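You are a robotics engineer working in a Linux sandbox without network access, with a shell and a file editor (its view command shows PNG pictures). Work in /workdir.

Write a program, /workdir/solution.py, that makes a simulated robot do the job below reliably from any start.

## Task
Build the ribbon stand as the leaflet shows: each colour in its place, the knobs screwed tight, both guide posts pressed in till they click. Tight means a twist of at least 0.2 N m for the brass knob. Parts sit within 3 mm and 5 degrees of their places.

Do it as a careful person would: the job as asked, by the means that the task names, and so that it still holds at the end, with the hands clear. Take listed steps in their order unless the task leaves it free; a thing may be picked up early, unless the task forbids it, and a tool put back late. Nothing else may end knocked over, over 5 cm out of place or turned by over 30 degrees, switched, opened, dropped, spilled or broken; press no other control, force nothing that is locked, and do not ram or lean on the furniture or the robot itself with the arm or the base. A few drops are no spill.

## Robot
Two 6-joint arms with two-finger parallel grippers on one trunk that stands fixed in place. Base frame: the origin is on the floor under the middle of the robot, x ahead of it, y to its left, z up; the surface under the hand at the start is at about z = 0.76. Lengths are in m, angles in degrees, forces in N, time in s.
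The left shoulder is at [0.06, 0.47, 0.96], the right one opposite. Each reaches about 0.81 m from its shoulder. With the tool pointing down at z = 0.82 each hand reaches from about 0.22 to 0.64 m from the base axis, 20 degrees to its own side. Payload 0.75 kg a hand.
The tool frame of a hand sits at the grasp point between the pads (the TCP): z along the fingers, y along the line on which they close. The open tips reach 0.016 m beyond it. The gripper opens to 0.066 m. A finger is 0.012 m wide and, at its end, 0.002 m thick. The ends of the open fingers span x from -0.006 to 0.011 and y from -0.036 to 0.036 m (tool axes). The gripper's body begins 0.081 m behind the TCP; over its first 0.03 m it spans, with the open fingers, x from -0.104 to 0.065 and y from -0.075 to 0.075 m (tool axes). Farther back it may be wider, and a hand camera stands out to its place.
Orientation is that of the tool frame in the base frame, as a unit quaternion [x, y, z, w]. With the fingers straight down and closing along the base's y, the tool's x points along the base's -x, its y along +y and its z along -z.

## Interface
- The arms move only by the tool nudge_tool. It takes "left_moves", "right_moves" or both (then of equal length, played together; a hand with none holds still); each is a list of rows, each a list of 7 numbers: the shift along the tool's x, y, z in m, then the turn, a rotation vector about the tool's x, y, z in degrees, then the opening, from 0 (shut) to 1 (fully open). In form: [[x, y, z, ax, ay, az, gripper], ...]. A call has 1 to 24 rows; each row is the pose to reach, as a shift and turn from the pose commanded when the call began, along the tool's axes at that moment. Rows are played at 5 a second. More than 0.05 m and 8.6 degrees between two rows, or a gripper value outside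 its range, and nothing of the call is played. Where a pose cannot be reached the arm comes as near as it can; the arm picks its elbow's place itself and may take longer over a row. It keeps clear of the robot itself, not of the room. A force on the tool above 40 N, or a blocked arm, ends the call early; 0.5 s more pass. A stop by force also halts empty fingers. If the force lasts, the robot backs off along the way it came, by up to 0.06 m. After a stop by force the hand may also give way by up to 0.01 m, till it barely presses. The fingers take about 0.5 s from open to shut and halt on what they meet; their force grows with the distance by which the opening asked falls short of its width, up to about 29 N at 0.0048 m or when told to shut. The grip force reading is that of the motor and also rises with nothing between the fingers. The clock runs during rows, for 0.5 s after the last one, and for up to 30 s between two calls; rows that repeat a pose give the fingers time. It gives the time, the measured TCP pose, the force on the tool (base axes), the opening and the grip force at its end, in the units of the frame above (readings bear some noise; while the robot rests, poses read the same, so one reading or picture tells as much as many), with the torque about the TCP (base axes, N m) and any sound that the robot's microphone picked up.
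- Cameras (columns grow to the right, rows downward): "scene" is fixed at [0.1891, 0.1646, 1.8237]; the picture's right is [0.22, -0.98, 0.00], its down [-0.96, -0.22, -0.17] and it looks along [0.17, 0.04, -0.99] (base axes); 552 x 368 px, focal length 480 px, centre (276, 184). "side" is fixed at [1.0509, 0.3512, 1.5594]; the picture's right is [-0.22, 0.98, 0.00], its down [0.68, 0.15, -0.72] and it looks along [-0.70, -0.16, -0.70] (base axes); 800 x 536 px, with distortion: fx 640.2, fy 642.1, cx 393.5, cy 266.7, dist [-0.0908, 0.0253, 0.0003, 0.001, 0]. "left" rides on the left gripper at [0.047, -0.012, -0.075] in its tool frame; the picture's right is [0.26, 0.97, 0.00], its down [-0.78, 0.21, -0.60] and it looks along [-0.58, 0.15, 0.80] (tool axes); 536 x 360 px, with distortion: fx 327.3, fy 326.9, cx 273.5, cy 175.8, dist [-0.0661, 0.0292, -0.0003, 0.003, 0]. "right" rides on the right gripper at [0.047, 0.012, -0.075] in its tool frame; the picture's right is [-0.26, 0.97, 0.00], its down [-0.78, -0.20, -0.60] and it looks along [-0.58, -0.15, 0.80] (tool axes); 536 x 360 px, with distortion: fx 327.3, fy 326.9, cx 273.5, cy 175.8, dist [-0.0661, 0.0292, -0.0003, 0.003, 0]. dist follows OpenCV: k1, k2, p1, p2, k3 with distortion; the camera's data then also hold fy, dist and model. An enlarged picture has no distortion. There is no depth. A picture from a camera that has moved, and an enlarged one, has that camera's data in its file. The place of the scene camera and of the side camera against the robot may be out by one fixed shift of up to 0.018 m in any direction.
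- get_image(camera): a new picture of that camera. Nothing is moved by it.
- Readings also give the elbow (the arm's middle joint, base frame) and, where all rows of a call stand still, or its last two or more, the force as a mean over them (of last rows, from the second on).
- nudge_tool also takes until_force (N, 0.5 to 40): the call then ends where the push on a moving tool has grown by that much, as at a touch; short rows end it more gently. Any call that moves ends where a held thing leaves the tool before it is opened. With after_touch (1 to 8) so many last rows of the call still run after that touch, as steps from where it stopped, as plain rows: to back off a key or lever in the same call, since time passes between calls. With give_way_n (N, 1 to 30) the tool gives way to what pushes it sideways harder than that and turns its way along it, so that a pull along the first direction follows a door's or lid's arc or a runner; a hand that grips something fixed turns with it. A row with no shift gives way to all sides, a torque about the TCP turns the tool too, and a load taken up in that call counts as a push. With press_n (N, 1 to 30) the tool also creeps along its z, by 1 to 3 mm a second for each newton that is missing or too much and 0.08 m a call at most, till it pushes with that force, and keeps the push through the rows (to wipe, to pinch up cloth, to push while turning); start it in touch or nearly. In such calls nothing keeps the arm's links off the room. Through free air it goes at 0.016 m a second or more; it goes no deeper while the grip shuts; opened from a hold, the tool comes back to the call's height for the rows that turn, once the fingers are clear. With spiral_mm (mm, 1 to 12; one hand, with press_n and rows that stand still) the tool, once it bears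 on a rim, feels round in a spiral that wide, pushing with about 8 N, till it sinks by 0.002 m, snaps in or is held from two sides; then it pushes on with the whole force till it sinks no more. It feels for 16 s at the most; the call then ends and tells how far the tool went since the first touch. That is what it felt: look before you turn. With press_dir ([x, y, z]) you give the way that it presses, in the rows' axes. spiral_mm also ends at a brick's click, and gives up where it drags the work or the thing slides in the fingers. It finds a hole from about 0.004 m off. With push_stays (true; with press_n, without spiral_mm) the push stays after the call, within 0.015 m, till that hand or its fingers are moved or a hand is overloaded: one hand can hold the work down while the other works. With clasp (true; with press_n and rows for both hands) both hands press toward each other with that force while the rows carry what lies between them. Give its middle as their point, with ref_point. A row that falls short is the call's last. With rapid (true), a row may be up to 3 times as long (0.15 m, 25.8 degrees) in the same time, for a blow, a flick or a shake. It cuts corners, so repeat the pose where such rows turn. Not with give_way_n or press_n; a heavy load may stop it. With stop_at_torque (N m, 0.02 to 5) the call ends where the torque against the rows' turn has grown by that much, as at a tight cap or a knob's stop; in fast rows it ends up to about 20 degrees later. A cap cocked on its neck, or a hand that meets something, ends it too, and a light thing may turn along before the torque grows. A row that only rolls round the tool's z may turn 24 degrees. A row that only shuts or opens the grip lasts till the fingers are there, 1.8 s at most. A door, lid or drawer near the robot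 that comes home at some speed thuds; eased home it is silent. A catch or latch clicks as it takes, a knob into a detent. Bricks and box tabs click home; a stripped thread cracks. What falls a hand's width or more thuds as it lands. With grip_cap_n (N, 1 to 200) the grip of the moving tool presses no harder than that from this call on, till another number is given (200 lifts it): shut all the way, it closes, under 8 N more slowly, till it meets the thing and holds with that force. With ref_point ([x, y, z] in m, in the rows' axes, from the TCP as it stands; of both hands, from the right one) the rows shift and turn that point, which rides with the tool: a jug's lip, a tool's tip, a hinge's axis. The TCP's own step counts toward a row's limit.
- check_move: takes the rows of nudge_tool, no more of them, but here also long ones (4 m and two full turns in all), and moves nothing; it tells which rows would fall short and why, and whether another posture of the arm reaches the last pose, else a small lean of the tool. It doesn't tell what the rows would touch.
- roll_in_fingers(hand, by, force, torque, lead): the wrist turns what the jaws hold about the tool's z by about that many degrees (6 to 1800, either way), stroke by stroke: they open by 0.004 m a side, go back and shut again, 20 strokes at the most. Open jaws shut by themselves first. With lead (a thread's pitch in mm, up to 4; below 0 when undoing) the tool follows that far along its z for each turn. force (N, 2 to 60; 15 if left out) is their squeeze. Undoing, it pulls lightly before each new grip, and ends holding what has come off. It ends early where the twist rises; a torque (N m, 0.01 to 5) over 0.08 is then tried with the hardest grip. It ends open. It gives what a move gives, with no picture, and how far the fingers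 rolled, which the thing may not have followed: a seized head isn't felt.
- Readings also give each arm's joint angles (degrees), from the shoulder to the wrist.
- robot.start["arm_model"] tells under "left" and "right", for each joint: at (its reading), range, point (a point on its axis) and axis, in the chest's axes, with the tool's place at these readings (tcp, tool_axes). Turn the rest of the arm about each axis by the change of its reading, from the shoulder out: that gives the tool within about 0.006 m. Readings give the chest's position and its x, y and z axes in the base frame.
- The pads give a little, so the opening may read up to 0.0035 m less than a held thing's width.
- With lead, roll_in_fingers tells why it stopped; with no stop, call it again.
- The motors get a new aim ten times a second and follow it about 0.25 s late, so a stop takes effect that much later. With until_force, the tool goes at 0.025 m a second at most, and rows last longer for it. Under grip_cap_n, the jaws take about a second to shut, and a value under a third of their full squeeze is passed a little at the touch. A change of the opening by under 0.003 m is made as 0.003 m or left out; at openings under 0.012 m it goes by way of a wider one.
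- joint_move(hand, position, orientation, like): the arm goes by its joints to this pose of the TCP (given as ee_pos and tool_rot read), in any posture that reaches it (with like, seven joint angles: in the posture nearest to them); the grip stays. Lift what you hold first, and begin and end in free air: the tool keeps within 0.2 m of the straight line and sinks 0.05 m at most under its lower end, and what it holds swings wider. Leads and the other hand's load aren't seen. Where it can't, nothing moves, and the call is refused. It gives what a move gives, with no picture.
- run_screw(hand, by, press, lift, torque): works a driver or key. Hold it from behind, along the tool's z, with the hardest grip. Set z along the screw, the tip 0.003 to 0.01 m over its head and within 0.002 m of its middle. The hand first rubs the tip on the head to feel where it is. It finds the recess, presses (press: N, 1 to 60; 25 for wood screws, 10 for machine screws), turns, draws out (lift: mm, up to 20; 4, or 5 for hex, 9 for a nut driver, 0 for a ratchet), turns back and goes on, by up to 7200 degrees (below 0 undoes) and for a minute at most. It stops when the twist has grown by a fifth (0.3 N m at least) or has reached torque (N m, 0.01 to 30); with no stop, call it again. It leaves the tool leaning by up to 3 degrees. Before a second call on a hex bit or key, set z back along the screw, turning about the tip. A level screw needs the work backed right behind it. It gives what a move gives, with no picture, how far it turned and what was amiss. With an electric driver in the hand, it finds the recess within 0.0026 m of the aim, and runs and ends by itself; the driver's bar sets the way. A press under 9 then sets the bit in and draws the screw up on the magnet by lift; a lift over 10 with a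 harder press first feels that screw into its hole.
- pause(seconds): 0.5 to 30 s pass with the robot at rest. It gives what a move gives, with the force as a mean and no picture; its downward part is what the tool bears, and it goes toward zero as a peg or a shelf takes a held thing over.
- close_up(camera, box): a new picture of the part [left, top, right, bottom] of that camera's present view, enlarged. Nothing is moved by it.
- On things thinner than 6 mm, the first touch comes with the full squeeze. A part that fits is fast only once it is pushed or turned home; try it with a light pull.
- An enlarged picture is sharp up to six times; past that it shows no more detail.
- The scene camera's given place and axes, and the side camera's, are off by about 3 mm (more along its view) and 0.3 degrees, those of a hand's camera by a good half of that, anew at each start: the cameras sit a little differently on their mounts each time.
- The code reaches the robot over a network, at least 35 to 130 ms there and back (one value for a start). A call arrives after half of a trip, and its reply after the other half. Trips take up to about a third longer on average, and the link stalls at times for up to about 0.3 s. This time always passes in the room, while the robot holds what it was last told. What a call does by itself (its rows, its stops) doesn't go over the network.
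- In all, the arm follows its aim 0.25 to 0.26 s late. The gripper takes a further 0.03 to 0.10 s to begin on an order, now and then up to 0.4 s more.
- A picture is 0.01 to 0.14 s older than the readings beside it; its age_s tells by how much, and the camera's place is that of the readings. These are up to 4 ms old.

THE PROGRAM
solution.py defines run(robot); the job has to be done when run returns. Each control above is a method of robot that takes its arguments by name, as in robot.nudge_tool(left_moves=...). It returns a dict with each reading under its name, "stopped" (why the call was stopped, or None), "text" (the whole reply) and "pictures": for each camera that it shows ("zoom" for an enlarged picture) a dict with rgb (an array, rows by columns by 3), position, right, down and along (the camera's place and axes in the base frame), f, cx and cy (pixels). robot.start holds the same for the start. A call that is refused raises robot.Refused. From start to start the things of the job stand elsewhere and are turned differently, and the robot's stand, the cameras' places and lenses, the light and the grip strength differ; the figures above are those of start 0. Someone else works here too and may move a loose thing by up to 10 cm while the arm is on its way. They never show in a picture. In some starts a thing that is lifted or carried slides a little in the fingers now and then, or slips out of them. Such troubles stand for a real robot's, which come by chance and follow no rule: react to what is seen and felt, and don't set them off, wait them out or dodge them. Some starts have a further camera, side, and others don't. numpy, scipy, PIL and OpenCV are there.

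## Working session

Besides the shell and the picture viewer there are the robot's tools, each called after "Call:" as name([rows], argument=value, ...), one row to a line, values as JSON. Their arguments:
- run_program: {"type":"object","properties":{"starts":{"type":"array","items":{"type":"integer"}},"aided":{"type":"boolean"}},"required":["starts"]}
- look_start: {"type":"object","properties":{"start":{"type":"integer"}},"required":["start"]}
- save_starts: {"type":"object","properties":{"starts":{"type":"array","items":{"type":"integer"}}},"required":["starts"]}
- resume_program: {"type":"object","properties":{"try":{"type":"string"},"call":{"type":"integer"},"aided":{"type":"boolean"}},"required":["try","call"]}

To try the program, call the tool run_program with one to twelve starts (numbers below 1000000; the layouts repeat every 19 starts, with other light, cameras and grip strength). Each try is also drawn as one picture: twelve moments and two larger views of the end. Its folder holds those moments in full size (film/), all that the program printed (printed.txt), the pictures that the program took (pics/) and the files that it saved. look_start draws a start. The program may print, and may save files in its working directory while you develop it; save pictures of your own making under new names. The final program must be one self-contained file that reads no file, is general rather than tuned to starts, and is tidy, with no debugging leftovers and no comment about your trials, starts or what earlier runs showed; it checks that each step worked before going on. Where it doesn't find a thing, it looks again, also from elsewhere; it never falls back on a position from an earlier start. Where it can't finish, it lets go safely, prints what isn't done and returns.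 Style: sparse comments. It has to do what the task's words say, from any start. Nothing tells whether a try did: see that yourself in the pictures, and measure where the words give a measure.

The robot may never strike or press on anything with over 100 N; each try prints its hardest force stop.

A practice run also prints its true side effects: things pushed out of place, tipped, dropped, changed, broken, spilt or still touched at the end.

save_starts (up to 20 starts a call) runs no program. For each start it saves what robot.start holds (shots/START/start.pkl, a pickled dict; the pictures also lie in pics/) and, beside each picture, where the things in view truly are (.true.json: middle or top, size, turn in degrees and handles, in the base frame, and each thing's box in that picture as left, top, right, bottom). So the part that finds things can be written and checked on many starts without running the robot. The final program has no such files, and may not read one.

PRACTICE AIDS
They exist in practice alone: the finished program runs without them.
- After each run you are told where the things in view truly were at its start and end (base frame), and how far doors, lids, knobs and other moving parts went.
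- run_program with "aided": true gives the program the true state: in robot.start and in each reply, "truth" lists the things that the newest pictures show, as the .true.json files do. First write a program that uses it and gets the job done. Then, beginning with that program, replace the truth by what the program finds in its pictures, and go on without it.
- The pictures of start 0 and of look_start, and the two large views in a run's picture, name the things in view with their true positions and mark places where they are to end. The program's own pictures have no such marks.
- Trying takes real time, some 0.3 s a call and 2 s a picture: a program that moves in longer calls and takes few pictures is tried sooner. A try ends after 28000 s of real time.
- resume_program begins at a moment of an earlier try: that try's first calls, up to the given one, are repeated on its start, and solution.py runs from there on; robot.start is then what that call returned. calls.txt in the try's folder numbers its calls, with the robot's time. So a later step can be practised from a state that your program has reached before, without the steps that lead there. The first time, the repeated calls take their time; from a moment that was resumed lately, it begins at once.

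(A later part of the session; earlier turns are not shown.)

Call:
run_program(starts=[2083,2084,2085,2086,2087,2088,2089,2091,2097,45678,500007,700017])

```text
start 2083: the program ran to its end; ended at 1889 s after 1158 calls; force stops 0; side effects: none; picture: runs/058_start2083/film.png
truly, at the start (base frame, m): ribbon stand base middle [0.392, 0.195, 0.808], turned -57.0 degrees; spacer ring middle [0.37, 0.515, 0.773], turned -121.0 degrees; wide red reel middle [0.342, 0.72, 0.774], turned 171.0 degrees; narrow white reel middle [0.52, -0.01, 0.775], turned 124.0 degrees; spacer ring middle [0.467, 0.663, 0.771], turned -22.0 degrees; wide yellow reel middle [0.32, 0.387, 0.782], turned 162.0 degrees; narrow purple reel middle [0.32, -0.006, 0.776], turned -90.0 degrees; spacer ring middle [0.461, 0.379, 0.771], turned -24.0 degrees; wide green reel middle [0.3, 0.582, 0.782], turned 177.0 degrees; narrow blue reel middle [0.4, -0.006, 0.776], turned -90.0 degrees; top bar middle [0.443, 0.519, 0.781], turned -91.0 degrees; brass knob middle [0.459, -0.184, 0.77], turned -112.0 degrees; brass knob middle [0.296, -0.14, 0.778], turned -49.0 degrees; brass knob middle [0.48, -0.084, 0.778], turned -90.0 degrees; guide post middle [0.423, -0.056, 0.776], turned -12.0 degrees; guide post middle [0.395, -0.134, 0.776], turned 29.0 degrees
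truly, at the end (base frame, m): ribbon stand base middle [0.389, 0.198, 0.808], turned -56.0 degrees; spacer ring middle [0.359, 0.276, 0.787], turned 96.0 degrees; wide red reel middle [0.359, 0.276, 0.807], turned 51.0 degrees; narrow white reel middle [0.359, 0.276, 0.83], turned 125.0 degrees; spacer ring middle [0.449, 0.139, 0.787], turned -146.0 degrees; wide yellow reel middle [0.404, 0.208, 0.807], turned 162.0 degrees; narrow purple reel middle [0.405, 0.208, 0.83], turned -89.0 degrees; spacer ring middle [0.405, 0.208, 0.787], turned -37.0 degrees; wide green reel middle [0.449, 0.139, 0.807], turned 147.0 degrees; narrow blue reel middle [0.449, 0.139, 0.83], turned -106.0 degrees; top bar middle [0.404, 0.208, 0.845], turned 124.0 degrees; brass knob middle [0.45, 0.14, 0.86], turned -168.0 degrees; brass knob middle [0.358, 0.276, 0.86], turned -126.0 degrees; brass knob middle [0.404, 0.208, 0.86], turned -153.0 degrees; guide post middle [0.333, 0.21, 0.8], turned 39.0 degrees; guide post middle [0.379, 0.141, 0.8], turned 51.0 degrees
Trying again, as the green reel is not where it was seen
The ribbon stand is built.

start 2084: the program ran to its end; ended at 2227 s after 1300 calls; force stops 0; side effects: none; picture: runs/058_start2084/film.png
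truly, at the start (base frame, m): ribbon stand base middle [0.472, 0.291, 0.808], turned 25.0 degrees; spacer ring middle [0.507, 0.806, 0.765], turned 127.0 degrees; wide red reel middle [0.342, 0.627, 0.782], turned 0.0 degrees; narrow white reel middle [0.559, 0.125, 0.776], turned -175.0 degrees; spacer ring middle [0.425, 0.713, 0.773], turned 33.0 degrees; wide yellow reel middle [0.363, 0.487, 0.782], turned 7.0 degrees; narrow purple reel middle [0.372, 0.106, 0.776], turned -93.0 degrees; spacer ring middle [0.486, 0.478, 0.771], turned 14.0 degrees; wide green reel middle [0.338, 0.758, 0.782], turned 37.0 degrees; narrow blue reel middle [0.452, 0.101, 0.776], turned -93.0 degrees; top bar middle [0.494, 0.625, 0.781], turned -90.0 degrees; brass knob middle [0.395, 0.038, 0.778], turned 172.0 degrees; brass knob middle [0.525, -0.053, 0.778], turned -18.0 degrees; brass knob middle [0.515, -0.004, 0.778], turned 96.0 degrees; guide post middle [0.46, -0.005, 0.776], turned -168.0 degrees; guide post middle [0.515, 0.071, 0.776], turned -136.0 degrees
truly, at the end (base frame, m): ribbon stand base middle [0.469, 0.29, 0.808], turned 26.0 degrees; spacer ring middle [0.535, 0.342, 0.787], turned 158.0 degrees; wide red reel middle [0.386, 0.271, 0.807], turned -28.0 degrees; narrow white reel middle [0.386, 0.27, 0.83], turned -84.0 degrees; spacer ring middle [0.461, 0.306, 0.787], turned -27.0 degrees; wide yellow reel middle [0.46, 0.306, 0.807], turned 70.0 degrees; narrow purple reel middle [0.46, 0.306, 0.83], turned -2.0 degrees; spacer ring middle [0.386, 0.271, 0.787], turned -43.0 degrees; wide green reel middle [0.534, 0.341, 0.807], turned 8.0 degrees; narrow blue reel middle [0.534, 0.341, 0.83], turned -17.0 degrees; top bar middle [0.46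, 0.307, 0.845], turned -155.0 degrees; brass knob middle [0.387, 0.271, 0.86], turned -131.0 degrees; brass knob middle [0.535, 0.342, 0.86], turned 64.0 degrees; brass knob middle [0.461, 0.307, 0.86], turned -178.0 degrees; guide post middle [0.523, 0.272, 0.8], turned 141.0 degrees; guide post middle [0.449, 0.236, 0.8], turned -12.0 degrees
Trying again, as the knob is not in its place
Trying again, as the guide post is not where it was seen
The ribbon stand is built.

start 2085: the program ran to its end; ended at 2306 s after 1374 calls; force stops 0; side effects: none; picture: runs/058_start2085/film.png
truly, at the start (base frame, m): ribbon stand base middle [0.394, 0.234, 0.808], turned 143.0 degrees; spacer ring middle [0.4, 0.538, 0.773], turned -101.0 degrees; wide red reel middle [0.455, 0.675, 0.781], turned 5.0 degrees; narrow white reel middle [0.508, 0.004, 0.776], turned 96.0 degrees; spacer ring middle [0.289, 0.715, 0.765], turned -86.0 degrees; wide yellow reel middle [0.287, 0.45, 0.781], turned 55.0 degrees; narrow purple reel middle [0.294, 0.028, 0.776], turned -112.0 degrees; spacer ring middle [0.41, 0.433, 0.773], turned -87.0 degrees; wide green reel middle [0.303, 0.61, 0.782], turned -20.0 degrees; narrow blue reel middle [0.4, -0.006, 0.776], turned -90.0 degrees; top bar middle [0.46, 0.526, 0.781], turned -87.0 degrees; brass knob middle [0.298, -0.152, 0.778], turned 22.0 degrees; brass knob middle [0.379, -0.085, 0.778], turned 73.0 degrees; brass knob middle [0.315, -0.094, 0.778], turned 85.0 degrees; guide post middle [0.387, -0.139, 0.776], turned -134.0 degrees; guide post middle [0.475, -0.18, 0.772], turned -104.0 degrees
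truly, at the end (base frame, m): ribbon stand base middle [0.389, 0.237, 0.808], turned 143.0 degrees; spacer ring middle [0.378, 0.224, 0.787], turned -161.0 degrees; wide red reel middle [0.444, 0.175, 0.807], turned -102.0 degrees; narrow white reel middle [0.445, 0.175, 0.83], turned 113.0 degrees; spacer ring middle [0.444, 0.174, 0.787], turned -114.0 degrees; wide yellow reel middle [0.378, 0.224, 0.807], turned 77.0 degrees; narrow purple reel middle [0.378, 0.224, 0.83], turned -81.0 degrees; spacer ring middle [0.313, 0.272, 0.787], turned -97.0 degrees; wide green reel middle [0.312, 0.272, 0.807], turned -33.0 degrees; narrow blue reel middle [0.313, 0.272, 0.83], turned 168.0 degrees; top bar middle [0.378, 0.223, 0.845], turned 144.0 degrees; brass knob middle [0.312, 0.272, 0.86], turned 66.0 degrees; brass knob middle [0.378, 0.223, 0.86], turned 77.0 degrees; brass knob middle [0.444, 0.174, 0.86], turned 20.0 degrees; guide post middle [0.446, 0.245, 0.8], turned -58.0 degrees; guide post middle [0.38, 0.294, 0.8], turned 119.0 degrees
Trying again, as the knob is not on its stud
Trying again, as the knob is not in the fingers
Trying again, as the left arm fell short: stopped in row 1 (left hand): the held thing left the tool; the commanded pose is now the measured one
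Trying again, as the left arm fell short: stopped in row 5 (left hand): the held thing left the tool; the commanded pose is now the measured one
The ribbon stand is built.

start 2086: the program ran to its end; ended at 1799 s after 1040 calls; force stops 0; side effects: none; picture: runs/058_start2086/film.png
truly, at the start (base frame, m): ribbon stand base middle [0.453, 0.306, 0.808], turned -154.0 degrees; spacer ring middle [0.446, 0.742, 0.772], turned 32.0 degrees; wide red reel middle [0.436, 0.671, 0.782], turned -95.0 degrees; narrow white reel middle [0.572, 0.104, 0.775], turned 124.0 degrees; spacer ring middle [0.423, 0.82, 0.765], turned -115.0 degrees; wide yellow reel middle [0.375, 0.506, 0.782], turned -90.0 degrees; narrow purple reel middle [0.363, 0.137, 0.775], turned -22.0 degrees; spacer ring middle [0.451, 0.478, 0.773], turned -44.0 degrees; wide green reel middle [0.349, 0.678, 0.782], turned -159.0 degrees; narrow blue reel middle [0.467, 0.089, 0.776], turned 44.0 degrees; top bar middle [0.505, 0.596, 0.781], turned -90.0 degrees; brass knob middle [0.346, 0.0, 0.778], turned 120.0 degrees; brass knob middle [0.414, 0.003, 0.778], turned 121.0 degrees; brass knob middle [0.331, -0.078, 0.77], turned -110.0 degrees; guide post middle [0.396, -0.09, 0.768], turned 74.0 degrees; guide post middle [0.532, -0.04, 0.776], turned -156.0 degrees
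truly, at the end (base frame, m): ribbon stand base middle [0.454, 0.306, 0.808], turned -154.0 degrees; spacer ring middle [0.463, 0.289, 0.787], turned -25.0 degrees; wide red reel middle [0.536, 0.325, 0.807], turned -101.0 degrees; narrow white reel middle [0.536, 0.325, 0.83], turned -177.0 degrees; spacer ring middle [0.389, 0.254, 0.787], turned -174.0 degrees; wide yellow reel middle [0.463, 0.289, 0.807], turned -13.0 degrees; narrow purple reel middle [0.463, 0.29, 0.83], turned 96.0 degrees; spacer ring middle [0.536, 0.325, 0.787], turned -59.0 degrees; wide green reel middle [0.388, 0.254, 0.807], turned 141.0 degrees; narrow blue reel middle [0.389, 0.254, 0.83], turned 136.0 degrees; top bar middle [0.462, 0.291, 0.845], turned -154.0 degrees; brass knob middle [0.536, 0.326, 0.86], turned -113.0 degrees; brass knob middle [0.462, 0.29, 0.86], turned -38.0 degrees; brass knob middle [0.388, 0.254, 0.86], turned 75.0 degrees; guide post middle [0.474, 0.36, 0.8], turned 31.0 degrees; guide post middle [0.4, 0.324, 0.8], turned 24.0 degrees
Trying again, as the fingers do not get down round the guide post
The ribbon stand is built.

start 2087: the program ran to its end; ended at 1879 s after 1111 calls; force stops 0; side effects: none; picture: runs/058_start2087/film.png
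truly, at the start (base frame, m): ribbon stand base middle [0.407, 0.338, 0.808], turned -14.0 degrees; spacer ring middle [0.376, 0.789, 0.765], turned 81.0 degrees; wide red reel middle [0.32, 0.618, 0.782], turned -94.0 degrees; narrow white reel middle [0.481, 0.104, 0.776], turned -99.0 degrees; spacer ring middle [0.469, 0.755, 0.771], turned 123.0 degrees; wide yellow reel middle [0.269, 0.528, 0.781], turned -1.0 degrees; narrow purple reel middle [0.302, 0.138, 0.776], turned -57.0 degrees; spacer ring middle [0.386, 0.566, 0.773], turned 57.0 degrees; wide green reel middle [0.302, 0.755, 0.782], turned -162.0 degrees; narrow blue reel middle [0.402, 0.116, 0.776], turned -99.0 degrees; top bar middle [0.449, 0.609, 0.781], turned -94.0 degrees; brass knob middle [0.359, 0.009, 0.778], turned -127.0 degrees; brass knob middle [0.367, 0.056, 0.778], turned 162.0 degrees; brass knob middle [0.436, 0.022, 0.778], turned -24.0 degrees; guide post middle [0.462, -0.025, 0.776], turned 114.0 degrees; guide post middle [0.356, -0.053, 0.771], turned -116.0 degrees
truly, at the end (base frame, m): ribbon stand base middle [0.402, 0.338, 0.808], turned -14.0 degrees; spacer ring middle [0.406, 0.355, 0.787], turned 21.0 degrees; wide red reel middle [0.326, 0.375, 0.807], turned -123.0 degrees; narrow white reel middle [0.327, 0.375, 0.83], turned -68.0 degrees; spacer ring middle [0.486, 0.336, 0.787], turned 8.0 degrees; wide yellow reel middle [0.406, 0.356, 0.807], turned -44.0 degrees; narrow purple reel middle [0.406, 0.356, 0.83], turned -88.0 degrees; spacer ring middle [0.327, 0.375, 0.787], turned 73.0 degrees; wide green reel middle [0.486, 0.336, 0.807], turned 108.0 degrees; narrow blue reel middle [0.485, 0.336, 0.83], turned -22.0 degrees; top bar middle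 [0.406, 0.355, 0.845], turned 166.0 degrees; brass knob middle [0.406, 0.355, 0.86], turned -5.0 degrees; brass knob middle [0.326, 0.375, 0.86], turned -153.0 degrees; brass knob middle [0.486, 0.336, 0.86], turned 87.0 degrees; guide post middle [0.432, 0.289, 0.8], turned -66.0 degrees; guide post middle [0.352, 0.308, 0.8], turned 84.0 degrees
Trying again, as the blue reel is not where it was seen
The ribbon stand is built.

start 2088: the program ran to its end; ended at 1921 s after 1138 calls; force stops 0; side effects: none; picture: runs/058_start2088/film.png
truly, at the start (base frame, m): ribbon stand base middle [0.386, 0.239, 0.808], turned -178.0 degrees; spacer ring middle [0.328, 0.607, 0.773], turned -164.0 degrees; wide red reel middle [0.324, 0.509, 0.782], turned -91.0 degrees; narrow white reel middle [0.515, 0.026, 0.775], turned -67.0 degrees; spacer ring middle [0.421, 0.653, 0.772], turned -128.0 degrees; wide yellow reel middle [0.29, 0.38, 0.782], turned -70.0 degrees; narrow purple reel middle [0.32, -0.006, 0.776], turned -90.0 degrees; spacer ring middle [0.381, 0.383, 0.773], turned -136.0 degrees; wide green reel middle [0.35, 0.713, 0.774], turned -86.0 degrees; narrow blue reel middle [0.4, -0.017, 0.776], turned -118.0 degrees; top bar middle [0.454, 0.508, 0.781], turned -91.0 degrees; brass knob middle [0.313, -0.062, 0.778], turned 83.0 degrees; brass knob middle [0.404, -0.107, 0.778], turned -91.0 degrees; brass knob middle [0.413, -0.178, 0.77], turned 165.0 degrees; guide post middle [0.47, -0.213, 0.768], turned 59.0 degrees; guide post middle [0.338, -0.18, 0.771], turned -53.0 degrees
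truly, at the end (base frame, m): ribbon stand base middle [0.388, 0.238, 0.808], turned -178.0 degrees; spacer ring middle [0.471, 0.223, 0.787], turned 110.0 degrees; wide red reel middle [0.471, 0.223, 0.807], turned -75.0 degrees; narrow white reel middle [0.471, 0.224, 0.83], turned -29.0 degrees; spacer ring middle [0.307, 0.216, 0.787], turned 150.0 degrees; wide yellow reel middle [0.389, 0.22, 0.807], turned -115.0 degrees; narrow purple reel middle [0.389, 0.22, 0.83], turned -14.0 degrees; spacer ring middle [0.389, 0.221, 0.787], turned -75.0 degrees; wide green reel middle [0.306, 0.216, 0.807], turned -70.0 degrees; narrow blue reel middle [0.307, 0.216, 0.83], turned -41.0 degrees; top bar middle [0.39, 0.221, 0.845], turned -178.0 degrees; brass knob middle [0.471, 0.224, 0.86], turned 99.0 degrees; brass knob middle [0.389, 0.22, 0.86], turned 178.0 degrees; brass knob middle [0.307, 0.217, 0.86], turned -68.0 degrees; guide post middle [0.345, 0.276, 0.8], turned 83.0 degrees; guide post middle [0.427, 0.28, 0.8], turned -13.0 degrees
Trying again, as the fingers do not get down round the knob
Trying again, as the fingers do not get down round the guide post
The ribbon stand is built.

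start 2089: the program ran to its end; ended at 1804 s after 1048 calls; force stops 0; side effects: none; picture: runs/058_start2089/film.png
truly, at the start (base frame, m): ribbon stand base middle [0.418, 0.205, 0.808], turned 162.0 degrees; spacer ring middle [0.346, 0.534, 0.773], turned -116.0 degrees; wide red reel middle [0.313, 0.622, 0.782], turned 45.0 degrees; narrow white reel middle [0.498, 0.033, 0.775], turned -107.0 degrees; spacer ring middle [0.298, 0.707, 0.765], turned -148.0 degrees; wide yellow reel middle [0.344, 0.461, 0.782], turned 2.0 degrees; narrow purple reel middle [0.32, -0.006, 0.776], turned -90.0 degrees; spacer ring middle [0.385, 0.392, 0.773], turned 112.0 degrees; wide green reel middle [0.412, 0.717, 0.774], turned 165.0 degrees; narrow blue reel middle [0.4, -0.006, 0.776], turned -90.0 degrees; top bar middle [0.452, 0.517, 0.781], turned -92.0 degrees; brass knob middle [0.344, -0.094, 0.778], turned 56.0 degrees; brass knob middle [0.302, -0.151, 0.778], turned -133.0 degrees; brass knob middle [0.48, -0.084, 0.778], turned -90.0 degrees; guide post middle [0.475, -0.176, 0.773], turned -147.0 degrees; guide post middle [0.377, -0.192, 0.768], turned 124.0 degrees
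truly, at the end (base frame, m): ribbon stand base middle [0.417, 0.206, 0.808], turned 163.0 degrees; spacer ring middle [0.49, 0.165, 0.787], turned 157.0 degrees; wide red reel middle [0.49, 0.165, 0.807], turned -58.0 degrees; narrow white reel middle [0.49, 0.165, 0.83], turned 176.0 degrees; spacer ring middle [0.333, 0.212, 0.787], turned 109.0 degrees; wide yellow reel middle [0.412, 0.189, 0.807], turned 50.0 degrees; narrow purple reel middle [0.411, 0.188, 0.83], turned -57.0 degrees; spacer ring middle [0.411, 0.189, 0.787], turned 54.0 degrees; wide green reel middle [0.333, 0.212, 0.807], turned 136.0 degrees; narrow blue reel middle [0.334, 0.213, 0.83], turned -60.0 degrees; top bar middle [0.412, 0.189, 0.845], turned 163.0 degrees; brass knob middle [0.49, 0.165, 0.86], turned 23.0 degrees; brass knob middle [0.411, 0.188, 0.86], turned -67.0 degrees; brass knob middle [0.333, 0.212, 0.86], turned -27.0 degrees; guide post middle [0.389, 0.256, 0.8], turned -24.0 degrees; guide post middle [0.467, 0.232, 0.8], turned 59.0 degrees
The ribbon stand is built.

start 2091: the program ran to its end; ended at 2004 s after 1165 calls; force stops 0; side effects: none; picture: runs/058_start2091/film.png
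truly, at the start (base frame, m): ribbon stand base middle [0.512, 0.196, 0.808], turned 42.0 degrees; spacer ring middle [0.464, 0.595, 0.773], turned -159.0 degrees; wide red reel middle [0.391, 0.574, 0.782], turned -19.0 degrees; narrow white reel middle [0.553, -0.009, 0.776], turned -30.0 degrees; spacer ring middle [0.535, 0.67, 0.772], turned -13.0 degrees; wide yellow reel middle [0.411, 0.475, 0.782], turned 140.0 degrees; narrow purple reel middle [0.391, 0.013, 0.776], turned 79.0 degrees; spacer ring middle [0.392, 0.383, 0.772], turned 40.0 degrees; wide green reel middle [0.448, 0.721, 0.774], turned 138.0 degrees; narrow blue reel middle [0.588, -0.138, 0.776], turned -73.0 degrees; top bar middle [0.557, 0.524, 0.781], turned -89.0 degrees; brass knob middle [0.494, -0.18, 0.77], turned 20.0 degrees; brass knob middle [0.469, -0.053, 0.778], turned 137.0 degrees; brass knob middle [0.422, -0.168, 0.778], turned -127.0 degrees; guide post middle [0.397, -0.077, 0.775], turned -147.0 degrees; guide post middle [0.43, -0.115, 0.776], turned -177.0 degrees
truly, at the end (base frame, m): ribbon stand base middle [0.499, 0.216, 0.808], turned 41.0 degrees; spacer ring middle [0.486, 0.229, 0.787], turned -81.0 degrees; wide red reel middle [0.425, 0.176, 0.807], turned 56.0 degrees; narrow white reel middle [0.426, 0.176, 0.83], turned -151.0 degrees; spacer ring middle [0.549, 0.284, 0.787], turned -62.0 degrees; wide yellow reel middle [0.486, 0.23, 0.807], turned -129.0 degrees; narrow purple reel middle [0.487, 0.229, 0.83], turned 154.0 degrees; spacer ring middle [0.426, 0.176, 0.787], turned 15.0 degrees; wide green reel middle [0.549, 0.284, 0.807], turned 154.0 degrees; narrow blue reel middle [0.549, 0.284, 0.83], turned 137.0 degrees; top bar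 middle [0.486, 0.23, 0.845], turned -139.0 degrees; brass knob middle [0.549, 0.284, 0.86], turned 131.0 degrees; brass knob middle [0.425, 0.176, 0.86], turned -114.0 degrees; brass knob middle [0.487, 0.23, 0.86], turned -54.0 degrees; guide post middle [0.494, 0.159, 0.8], turned 26.0 degrees; guide post middle [0.556, 0.213, 0.8], turned 33.0 degrees
Trying again, as the spacer ring is not where it was seen
The ribbon stand is built.

start 2097: the program ran to its end; ended at 2023 s after 1217 calls; force stops 0; side effects: none; picture: runs/058_start2097/film.png
truly, at the start (base frame, m): ribbon stand base middle [0.379, 0.075, 0.808], turned -178.0 degrees; spacer ring middle [0.291, 0.669, 0.765], turned -179.0 degrees; wide red reel middle [0.314, 0.475, 0.782], turned -90.0 degrees; narrow white reel middle [0.495, -0.063, 0.776], turned -28.0 degrees; spacer ring middle [0.388, 0.475, 0.773], turned -90.0 degrees; wide yellow reel middle [0.308, 0.326, 0.781], turned 75.0 degrees; narrow purple reel middle [0.31, -0.061, 0.776], turned -89.0 degrees; spacer ring middle [0.47, 0.326, 0.77], turned 84.0 degrees; wide green reel middle [0.437, 0.675, 0.774], turned 85.0 degrees; narrow blue reel middle [0.39, -0.06, 0.776], turned -89.0 degrees; top bar middle [0.444, 0.475, 0.781], turned -90.0 degrees; brass knob middle [0.311, -0.139, 0.778], turned -89.0 degrees; brass knob middle [0.393, -0.209, 0.778], turned -14.0 degrees; brass knob middle [0.295, -0.218, 0.778], turned -110.0 degrees; guide post middle [0.375, -0.143, 0.776], turned -16.0 degrees; guide post middle [0.426, -0.129, 0.776], turned -75.0 degrees
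truly, at the end (base frame, m): ribbon stand base middle [0.378, 0.089, 0.808], turned -179.0 degrees; spacer ring middle [0.46, 0.073, 0.787], turned -12.0 degrees; wide red reel middle [0.46, 0.073, 0.807], turned -46.0 degrees; narrow white reel middle [0.46, 0.073, 0.83], turned 16.0 degrees; spacer ring middle [0.378, 0.071, 0.787], turned 38.0 degrees; wide yellow reel middle [0.378, 0.072, 0.807], turned 164.0 degrees; narrow purple reel middle [0.379, 0.072, 0.83], turned 15.0 degrees; spacer ring middle [0.297, 0.069, 0.787], turned 77.0 degrees; wide green reel middle [0.297, 0.069, 0.807], turned 84.0 degrees; narrow blue reel middle [0.297, 0.069, 0.83], turned -29.0 degrees; top bar middle [0.379, 0.072, 0.845], turned -179.0 degrees; brass knob middle [0.461, 0.073, 0.86], turned -51.0 degrees; brass knob middle [0.297, 0.069, 0.86], turned -68.0 degrees; brass knob middle [0.379, 0.071, 0.86], turned -138.0 degrees; guide post middle [0.418, 0.13, 0.8], turned 169.0 degrees; guide post middle [0.336, 0.128, 0.8], turned 16.0 degrees
Trying again, as the spacer ring is not where it was seen
The ribbon stand is built.

start 45678: the program ran to its end; ended at 1640 s after 974 calls; force stops 0; side effects: none; picture: runs/058_start45678/film.png
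truly, at the start (base frame, m): ribbon stand base middle [0.405, 0.278, 0.808], turned 172.0 degrees; spacer ring middle [0.395, 0.618, 0.773], turned 71.0 degrees; wide red reel middle [0.318, 0.608, 0.782], turned -90.0 degrees; narrow white reel middle [0.507, 0.086, 0.776], turned 35.0 degrees; spacer ring middle [0.39, 0.8, 0.765], turned 166.0 degrees; wide yellow reel middle [0.271, 0.741, 0.781], turned -125.0 degrees; narrow purple reel middle [0.341, -0.076, 0.775], turned -144.0 degrees; spacer ring middle [0.401, 0.476, 0.773], turned 47.0 degrees; wide green reel middle [0.362, 0.687, 0.782], turned -90.0 degrees; narrow blue reel middle [0.4, 0.094, 0.776], turned -90.0 degrees; top bar middle [0.448, 0.608, 0.781], turned -90.0 degrees; brass knob middle [0.286, 0.038, 0.778], turned 148.0 degrees; brass knob middle [0.317, 0.111, 0.778], turned 28.0 degrees; brass knob middle [0.339, 0.058, 0.778], turned -136.0 degrees; guide post middle [0.435, -0.01, 0.776], turned 66.0 degrees; guide post middle [0.473, -0.117, 0.768], turned 97.0 degrees
truly, at the end (base frame, m): ribbon stand base middle [0.404, 0.277, 0.808], turned 171.0 degrees; spacer ring middle [0.401, 0.26, 0.787], turned -37.0 degrees; wide red reel middle [0.483, 0.247, 0.807], turned -90.0 degrees; narrow white reel middle [0.482, 0.247, 0.83], turned 51.0 degrees; spacer ring middle [0.319, 0.271, 0.787], turned 165.0 degrees; wide yellow reel middle [0.401, 0.259, 0.807], turned -132.0 degrees; narrow purple reel middle [0.401, 0.26, 0.83], turned -82.0 degrees; spacer ring middle [0.482, 0.248, 0.787], turned -2.0 degrees; wide green reel middle [0.319, 0.271, 0.807], turned -106.0 degrees; narrow blue reel middle [0.32, 0.271, 0.83], turned -46.0 degrees; top bar middle [0.402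, 0.26, 0.845], turned 171.0 degrees; brass knob middle [0.401, 0.259, 0.86], turned -167.0 degrees; brass knob middle [0.482, 0.247, 0.86], turned 78.0 degrees; brass knob middle [0.32, 0.272, 0.86], turned -31.0 degrees; guide post middle [0.45, 0.311, 0.8], turned -64.0 degrees; guide post middle [0.369, 0.323, 0.8], turned 88.0 degrees
The ribbon stand is built.

start 500007: the program ran to its end; ended at 2026 s after 1192 calls; force stops 0; side effects: none; picture: runs/058_start500007/film.png
truly, at the start (base frame, m): ribbon stand base middle [0.397, 0.167, 0.808], turned 153.0 degrees; spacer ring middle [0.352, 0.656, 0.765], turned -57.0 degrees; wide red reel middle [0.305, 0.442, 0.782], turned 11.0 degrees; narrow white reel middle [0.483, -0.091, 0.776], turned -80.0 degrees; spacer ring middle [0.396, 0.443, 0.773], turned -67.0 degrees; wide yellow reel middle [0.289, 0.336, 0.782], turned 102.0 degrees; narrow purple reel middle [0.287, -0.057, 0.776], turned 100.0 degrees; spacer ring middle [0.379, 0.326, 0.771], turned 68.0 degrees; wide green reel middle [0.362, 0.556, 0.782], turned -99.0 degrees; narrow blue reel middle [0.393, -0.064, 0.776], turned -78.0 degrees; top bar middle [0.444, 0.475, 0.781], turned -90.0 degrees; brass knob middle [0.479, -0.018, 0.778], turned -51.0 degrees; brass knob middle [0.418, -0.221, 0.778], turned 54.0 degrees; brass knob middle [0.334, -0.214, 0.778], turned -149.0 degrees; guide post middle [0.362, -0.122, 0.776], turned -172.0 degrees; guide post middle [0.47, -0.153, 0.776], turned -140.0 degrees
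truly, at the end (base frame, m): ribbon stand base middle [0.395, 0.169, 0.808], turned 153.0 degrees; spacer ring middle [0.388, 0.152, 0.787], turned -162.0 degrees; wide red reel middle [0.46, 0.117, 0.807], turned 12.0 degrees; narrow white reel middle [0.46, 0.116, 0.83], turned -95.0 degrees; spacer ring middle [0.46, 0.115, 0.787], turned -52.0 degrees; wide yellow reel middle [0.387, 0.153, 0.807], turned 87.0 degrees; narrow purple reel middle [0.387, 0.152, 0.83], turned -108.0 degrees; spacer ring middle [0.315, 0.191, 0.787], turned 126.0 degrees; wide green reel middle [0.315, 0.19, 0.807], turned -129.0 degrees; narrow blue reel middle [0.315, 0.191, 0.83], turned -48.0 degrees; top bar middle [0.387, 0.154, 0.845], turned 153.0 degrees; brass knob middle [0.46, 0.116, 0.86], turned -17.0 degrees; brass knob middle [0.314, 0.19, 0.86], turned 132.0 degrees; brass knob middle [0.387, 0.153, 0.86], turned -168.0 degrees; guide post middle [0.45, 0.186, 0.8], turned -23.0 degrees; guide post middle [0.377, 0.223, 0.8], turned -8.0 degrees
Trying again, as the knob is not where it was seen
The ribbon stand is built.

start 700017: the program ran to its end; ended at 1917 s after 1202 calls; force stops 0; side effects: none; picture: runs/058_start700017/film.png
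truly, at the start (base frame, m): ribbon stand base middle [0.463, 0.148, 0.808], turned -10.0 degrees; spacer ring middle [0.454, 0.573, 0.773], turned -92.0 degrees; wide red reel middle [0.378, 0.485, 0.782], turned -92.0 degrees; narrow white reel middle [0.527, -0.033, 0.776], turned 90.0 degrees; spacer ring middle [0.375, 0.558, 0.773], turned -1.0 degrees; wide yellow reel middle [0.376, 0.395, 0.782], turned -92.0 degrees; narrow purple reel middle [0.348, -0.069, 0.776], turned -81.0 degrees; spacer ring middle [0.438, 0.346, 0.773], turned 91.0 degrees; wide green reel middle [0.37, 0.622, 0.782], turned 78.0 degrees; narrow blue reel middle [0.438, -0.026, 0.776], turned -14.0 degrees; top bar middle [0.508, 0.481, 0.781], turned -92.0 degrees; brass knob middle [0.361, -0.146, 0.778], turned -81.0 degrees; brass knob middle [0.403, -0.123, 0.778], turned 26.0 degrees; brass knob middle [0.493, -0.16, 0.778], turned 132.0 degrees; guide post middle [0.448, -0.124, 0.776], turned 0.0 degrees; guide post middle [0.333, -0.198, 0.774], turned -171.0 degrees
truly, at the end (base frame, m): ribbon stand base middle [0.442, 0.161, 0.808], turned -7.0 degrees; spacer ring middle [0.525, 0.167, 0.787], turned -80.0 degrees; wide red reel middle [0.363, 0.189, 0.807], turned -151.0 degrees; narrow white reel middle [0.363, 0.19, 0.83], turned -177.0 degrees; spacer ring middle [0.363, 0.189, 0.787], turned -85.0 degrees; wide yellow reel middle [0.444, 0.179, 0.807], turned -44.0 degrees; narrow purple reel middle [0.444, 0.178, 0.83], turned -33.0 degrees; spacer ring middle [0.444, 0.179, 0.787], turned 145.0 degrees; wide green reel middle [0.525, 0.168, 0.807], turned 4.0 degrees; narrow blue reel middle [0.525, 0.168, 0.83], turned 32.0 degrees; top bar middle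 [0.444, 0.179, 0.845], turned 173.0 degrees; brass knob middle [0.363, 0.189, 0.86], turned 65.0 degrees; brass knob middle [0.444, 0.179, 0.86], turned 167.0 degrees; brass knob middle [0.526, 0.168, 0.86], turned -148.0 degrees; guide post middle [0.396, 0.126, 0.8], turned 138.0 degrees; guide post middle [0.477, 0.116, 0.8], turned -24.0 degrees
Trying again, as the red reel is not where it was seen
The ribbon stand is built.
```

```bash
cd /workdir; cmp solution.py work/final_058.py && echo "solution.py is the file that ran"; wc -l solution.py; ls runs/058_start2085; for d in runs/058_*; do echo "$d: thuds $(grep -c -i thud $d/calls.txt), snaps $(grep -c -i snap $d/calls.txt), cracks $(grep -c -i crack $d/calls.txt), retries $(grep -c 'Trying again' $d/printed.txt), $(tail -1 $d/printed.txt)"; done; head -c 600 runs/058_start2085/calls.txt
```

```text
solution.py is the file that ran
2147 solution.py
calls.txt
film
film.png
pics
printed.txt
solution.py
runs/058_start2083: thuds 0, snaps 0, cracks 0, retries 1, The ribbon stand is built.
runs/058_start2084: thuds 0, snaps 0, cracks 0, retries 2, The ribbon stand is built.
runs/058_start2085: thuds 0, snaps 0, cracks 0, retries 4, The ribbon stand is built.
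runs/058_start2086: thuds 0, snaps 0, cracks 0, retries 1, The ribbon stand is built.
runs/058_start2087: thuds 0, snaps 0, cracks 0, retries 1, The ribbon stand is built.
runs/058_start2088: thuds 0, snaps 0, cracks 0, retries 2, The ribbon stand is built.
runs/058_start2089: thuds 0, snaps 0, cracks 0, retries 0, The ribbon stand is built.
runs/058_start2091: thuds 0, snaps 0, cracks 0, retries 1, The ribbon stand is built.
runs/058_start2097: thuds 0, snaps 0, cracks 0, retries 1, The ribbon stand is built.
runs/058_start45678: thuds 0, snaps 0, cracks 0, retries 0, The ribbon stand is built.
runs/058_start500007: thuds 0, snaps 0, cracks 0, retries 1, The ribbon stand is built.
runs/058_start700017: thuds 0, snaps 0, cracks 0, retries 1, The ribbon stand is built.
1 0.8 s joint_move
2 6.2 s nudge_tool
3 9.0 s nudge_tool
4 9.8 s joint_move
5 15.2 s nudge_tool
6 17.1 s nudge_tool
7 17.2 s get_image
8 17.3 s close_up
9 17.4 s close_up
10 17.5 s close_up
11 17.6 s close_up
12 17.6 s close_up
13 17.7 s close_up
14 17.8 s close_up
15 17.9 s close_up
16 18.0 s close_up
17 18.1 s close_up
18 18.2 s close_up
19 18.3 s close_up
20 23.7 s nudge_tool
21 26.3 s nudge_tool
22 27.3 s pause
23 27.4 s close_up
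24 30.6 s nudge_tool
25 31.7 s pause
26 31.7 s close_up
27 33.9 s nudge_tool
28 35.0 s pause
29 35.1 s close_up
30 38.2 s nudge_tool
31 39.3 s pause
32 39.4 s clo
```

View /workdir/runs/058_start2085/film.png

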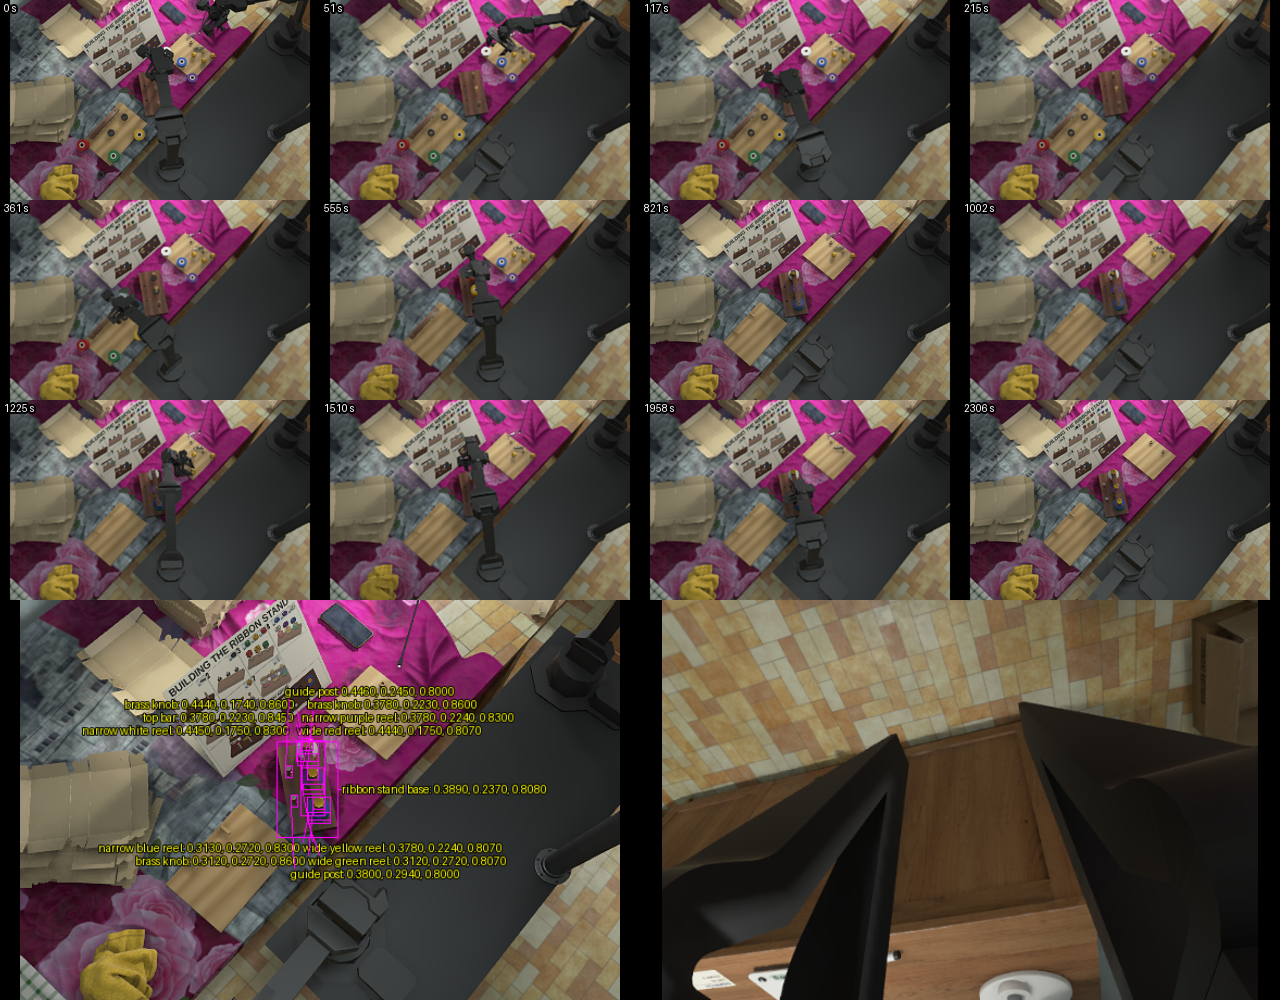

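```bash
cd /workdir && cmp solution.py work/final_058.py && echo identical && python3 -m py_compile solution.py && wc -l solution.py && for d in runs/058_start*; do echo "== $d"; tail -n 14 $d/printed.txt | cut -c1-200; done
```

```text
identical
2147 solution.py
== runs/058_start2083
Trying again, as the green reel is not where it was seen
The ribbon stand is built.
== runs/058_start2084
Trying again, as the knob is not in its place
Trying again, as the guide post is not where it was seen
The ribbon stand is built.
== runs/058_start2085
Trying again, as the knob is not on its stud
Trying again, as the knob is not in the fingers
Trying again, as the left arm fell short: stopped in row 1 (left hand): the held thing left the tool; the commanded pose is now the measured one
Trying again, as the left arm fell short: stopped in row 5 (left hand): the held thing left the tool; the commanded pose is now the measured one
The ribbon stand is built.
== runs/058_start2086
Trying again, as the fingers do not get down round the guide post
The ribbon stand is built.
== runs/058_start2087
Trying again, as the blue reel is not where it was seen
The ribbon stand is built.
== runs/058_start2088
Trying again, as the fingers do not get down round the knob
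Trying again, as the fingers do not get down round the guide post
The ribbon stand is built.
== runs/058_start2089
The ribbon stand is built.
== runs/058_start2091
Trying again, as the spacer ring is not where it was seen
The ribbon stand is built.
== runs/058_start2097
Trying again, as the spacer ring is not where it was seen
The ribbon stand is built.
== runs/058_start45678
The ribbon stand is built.
== runs/058_start500007
Trying again, as the knob is not where it was seen
The ribbon stand is built.
== runs/058_start700017
Trying again, as the red reel is not where it was seen
The ribbon stand is built.
```

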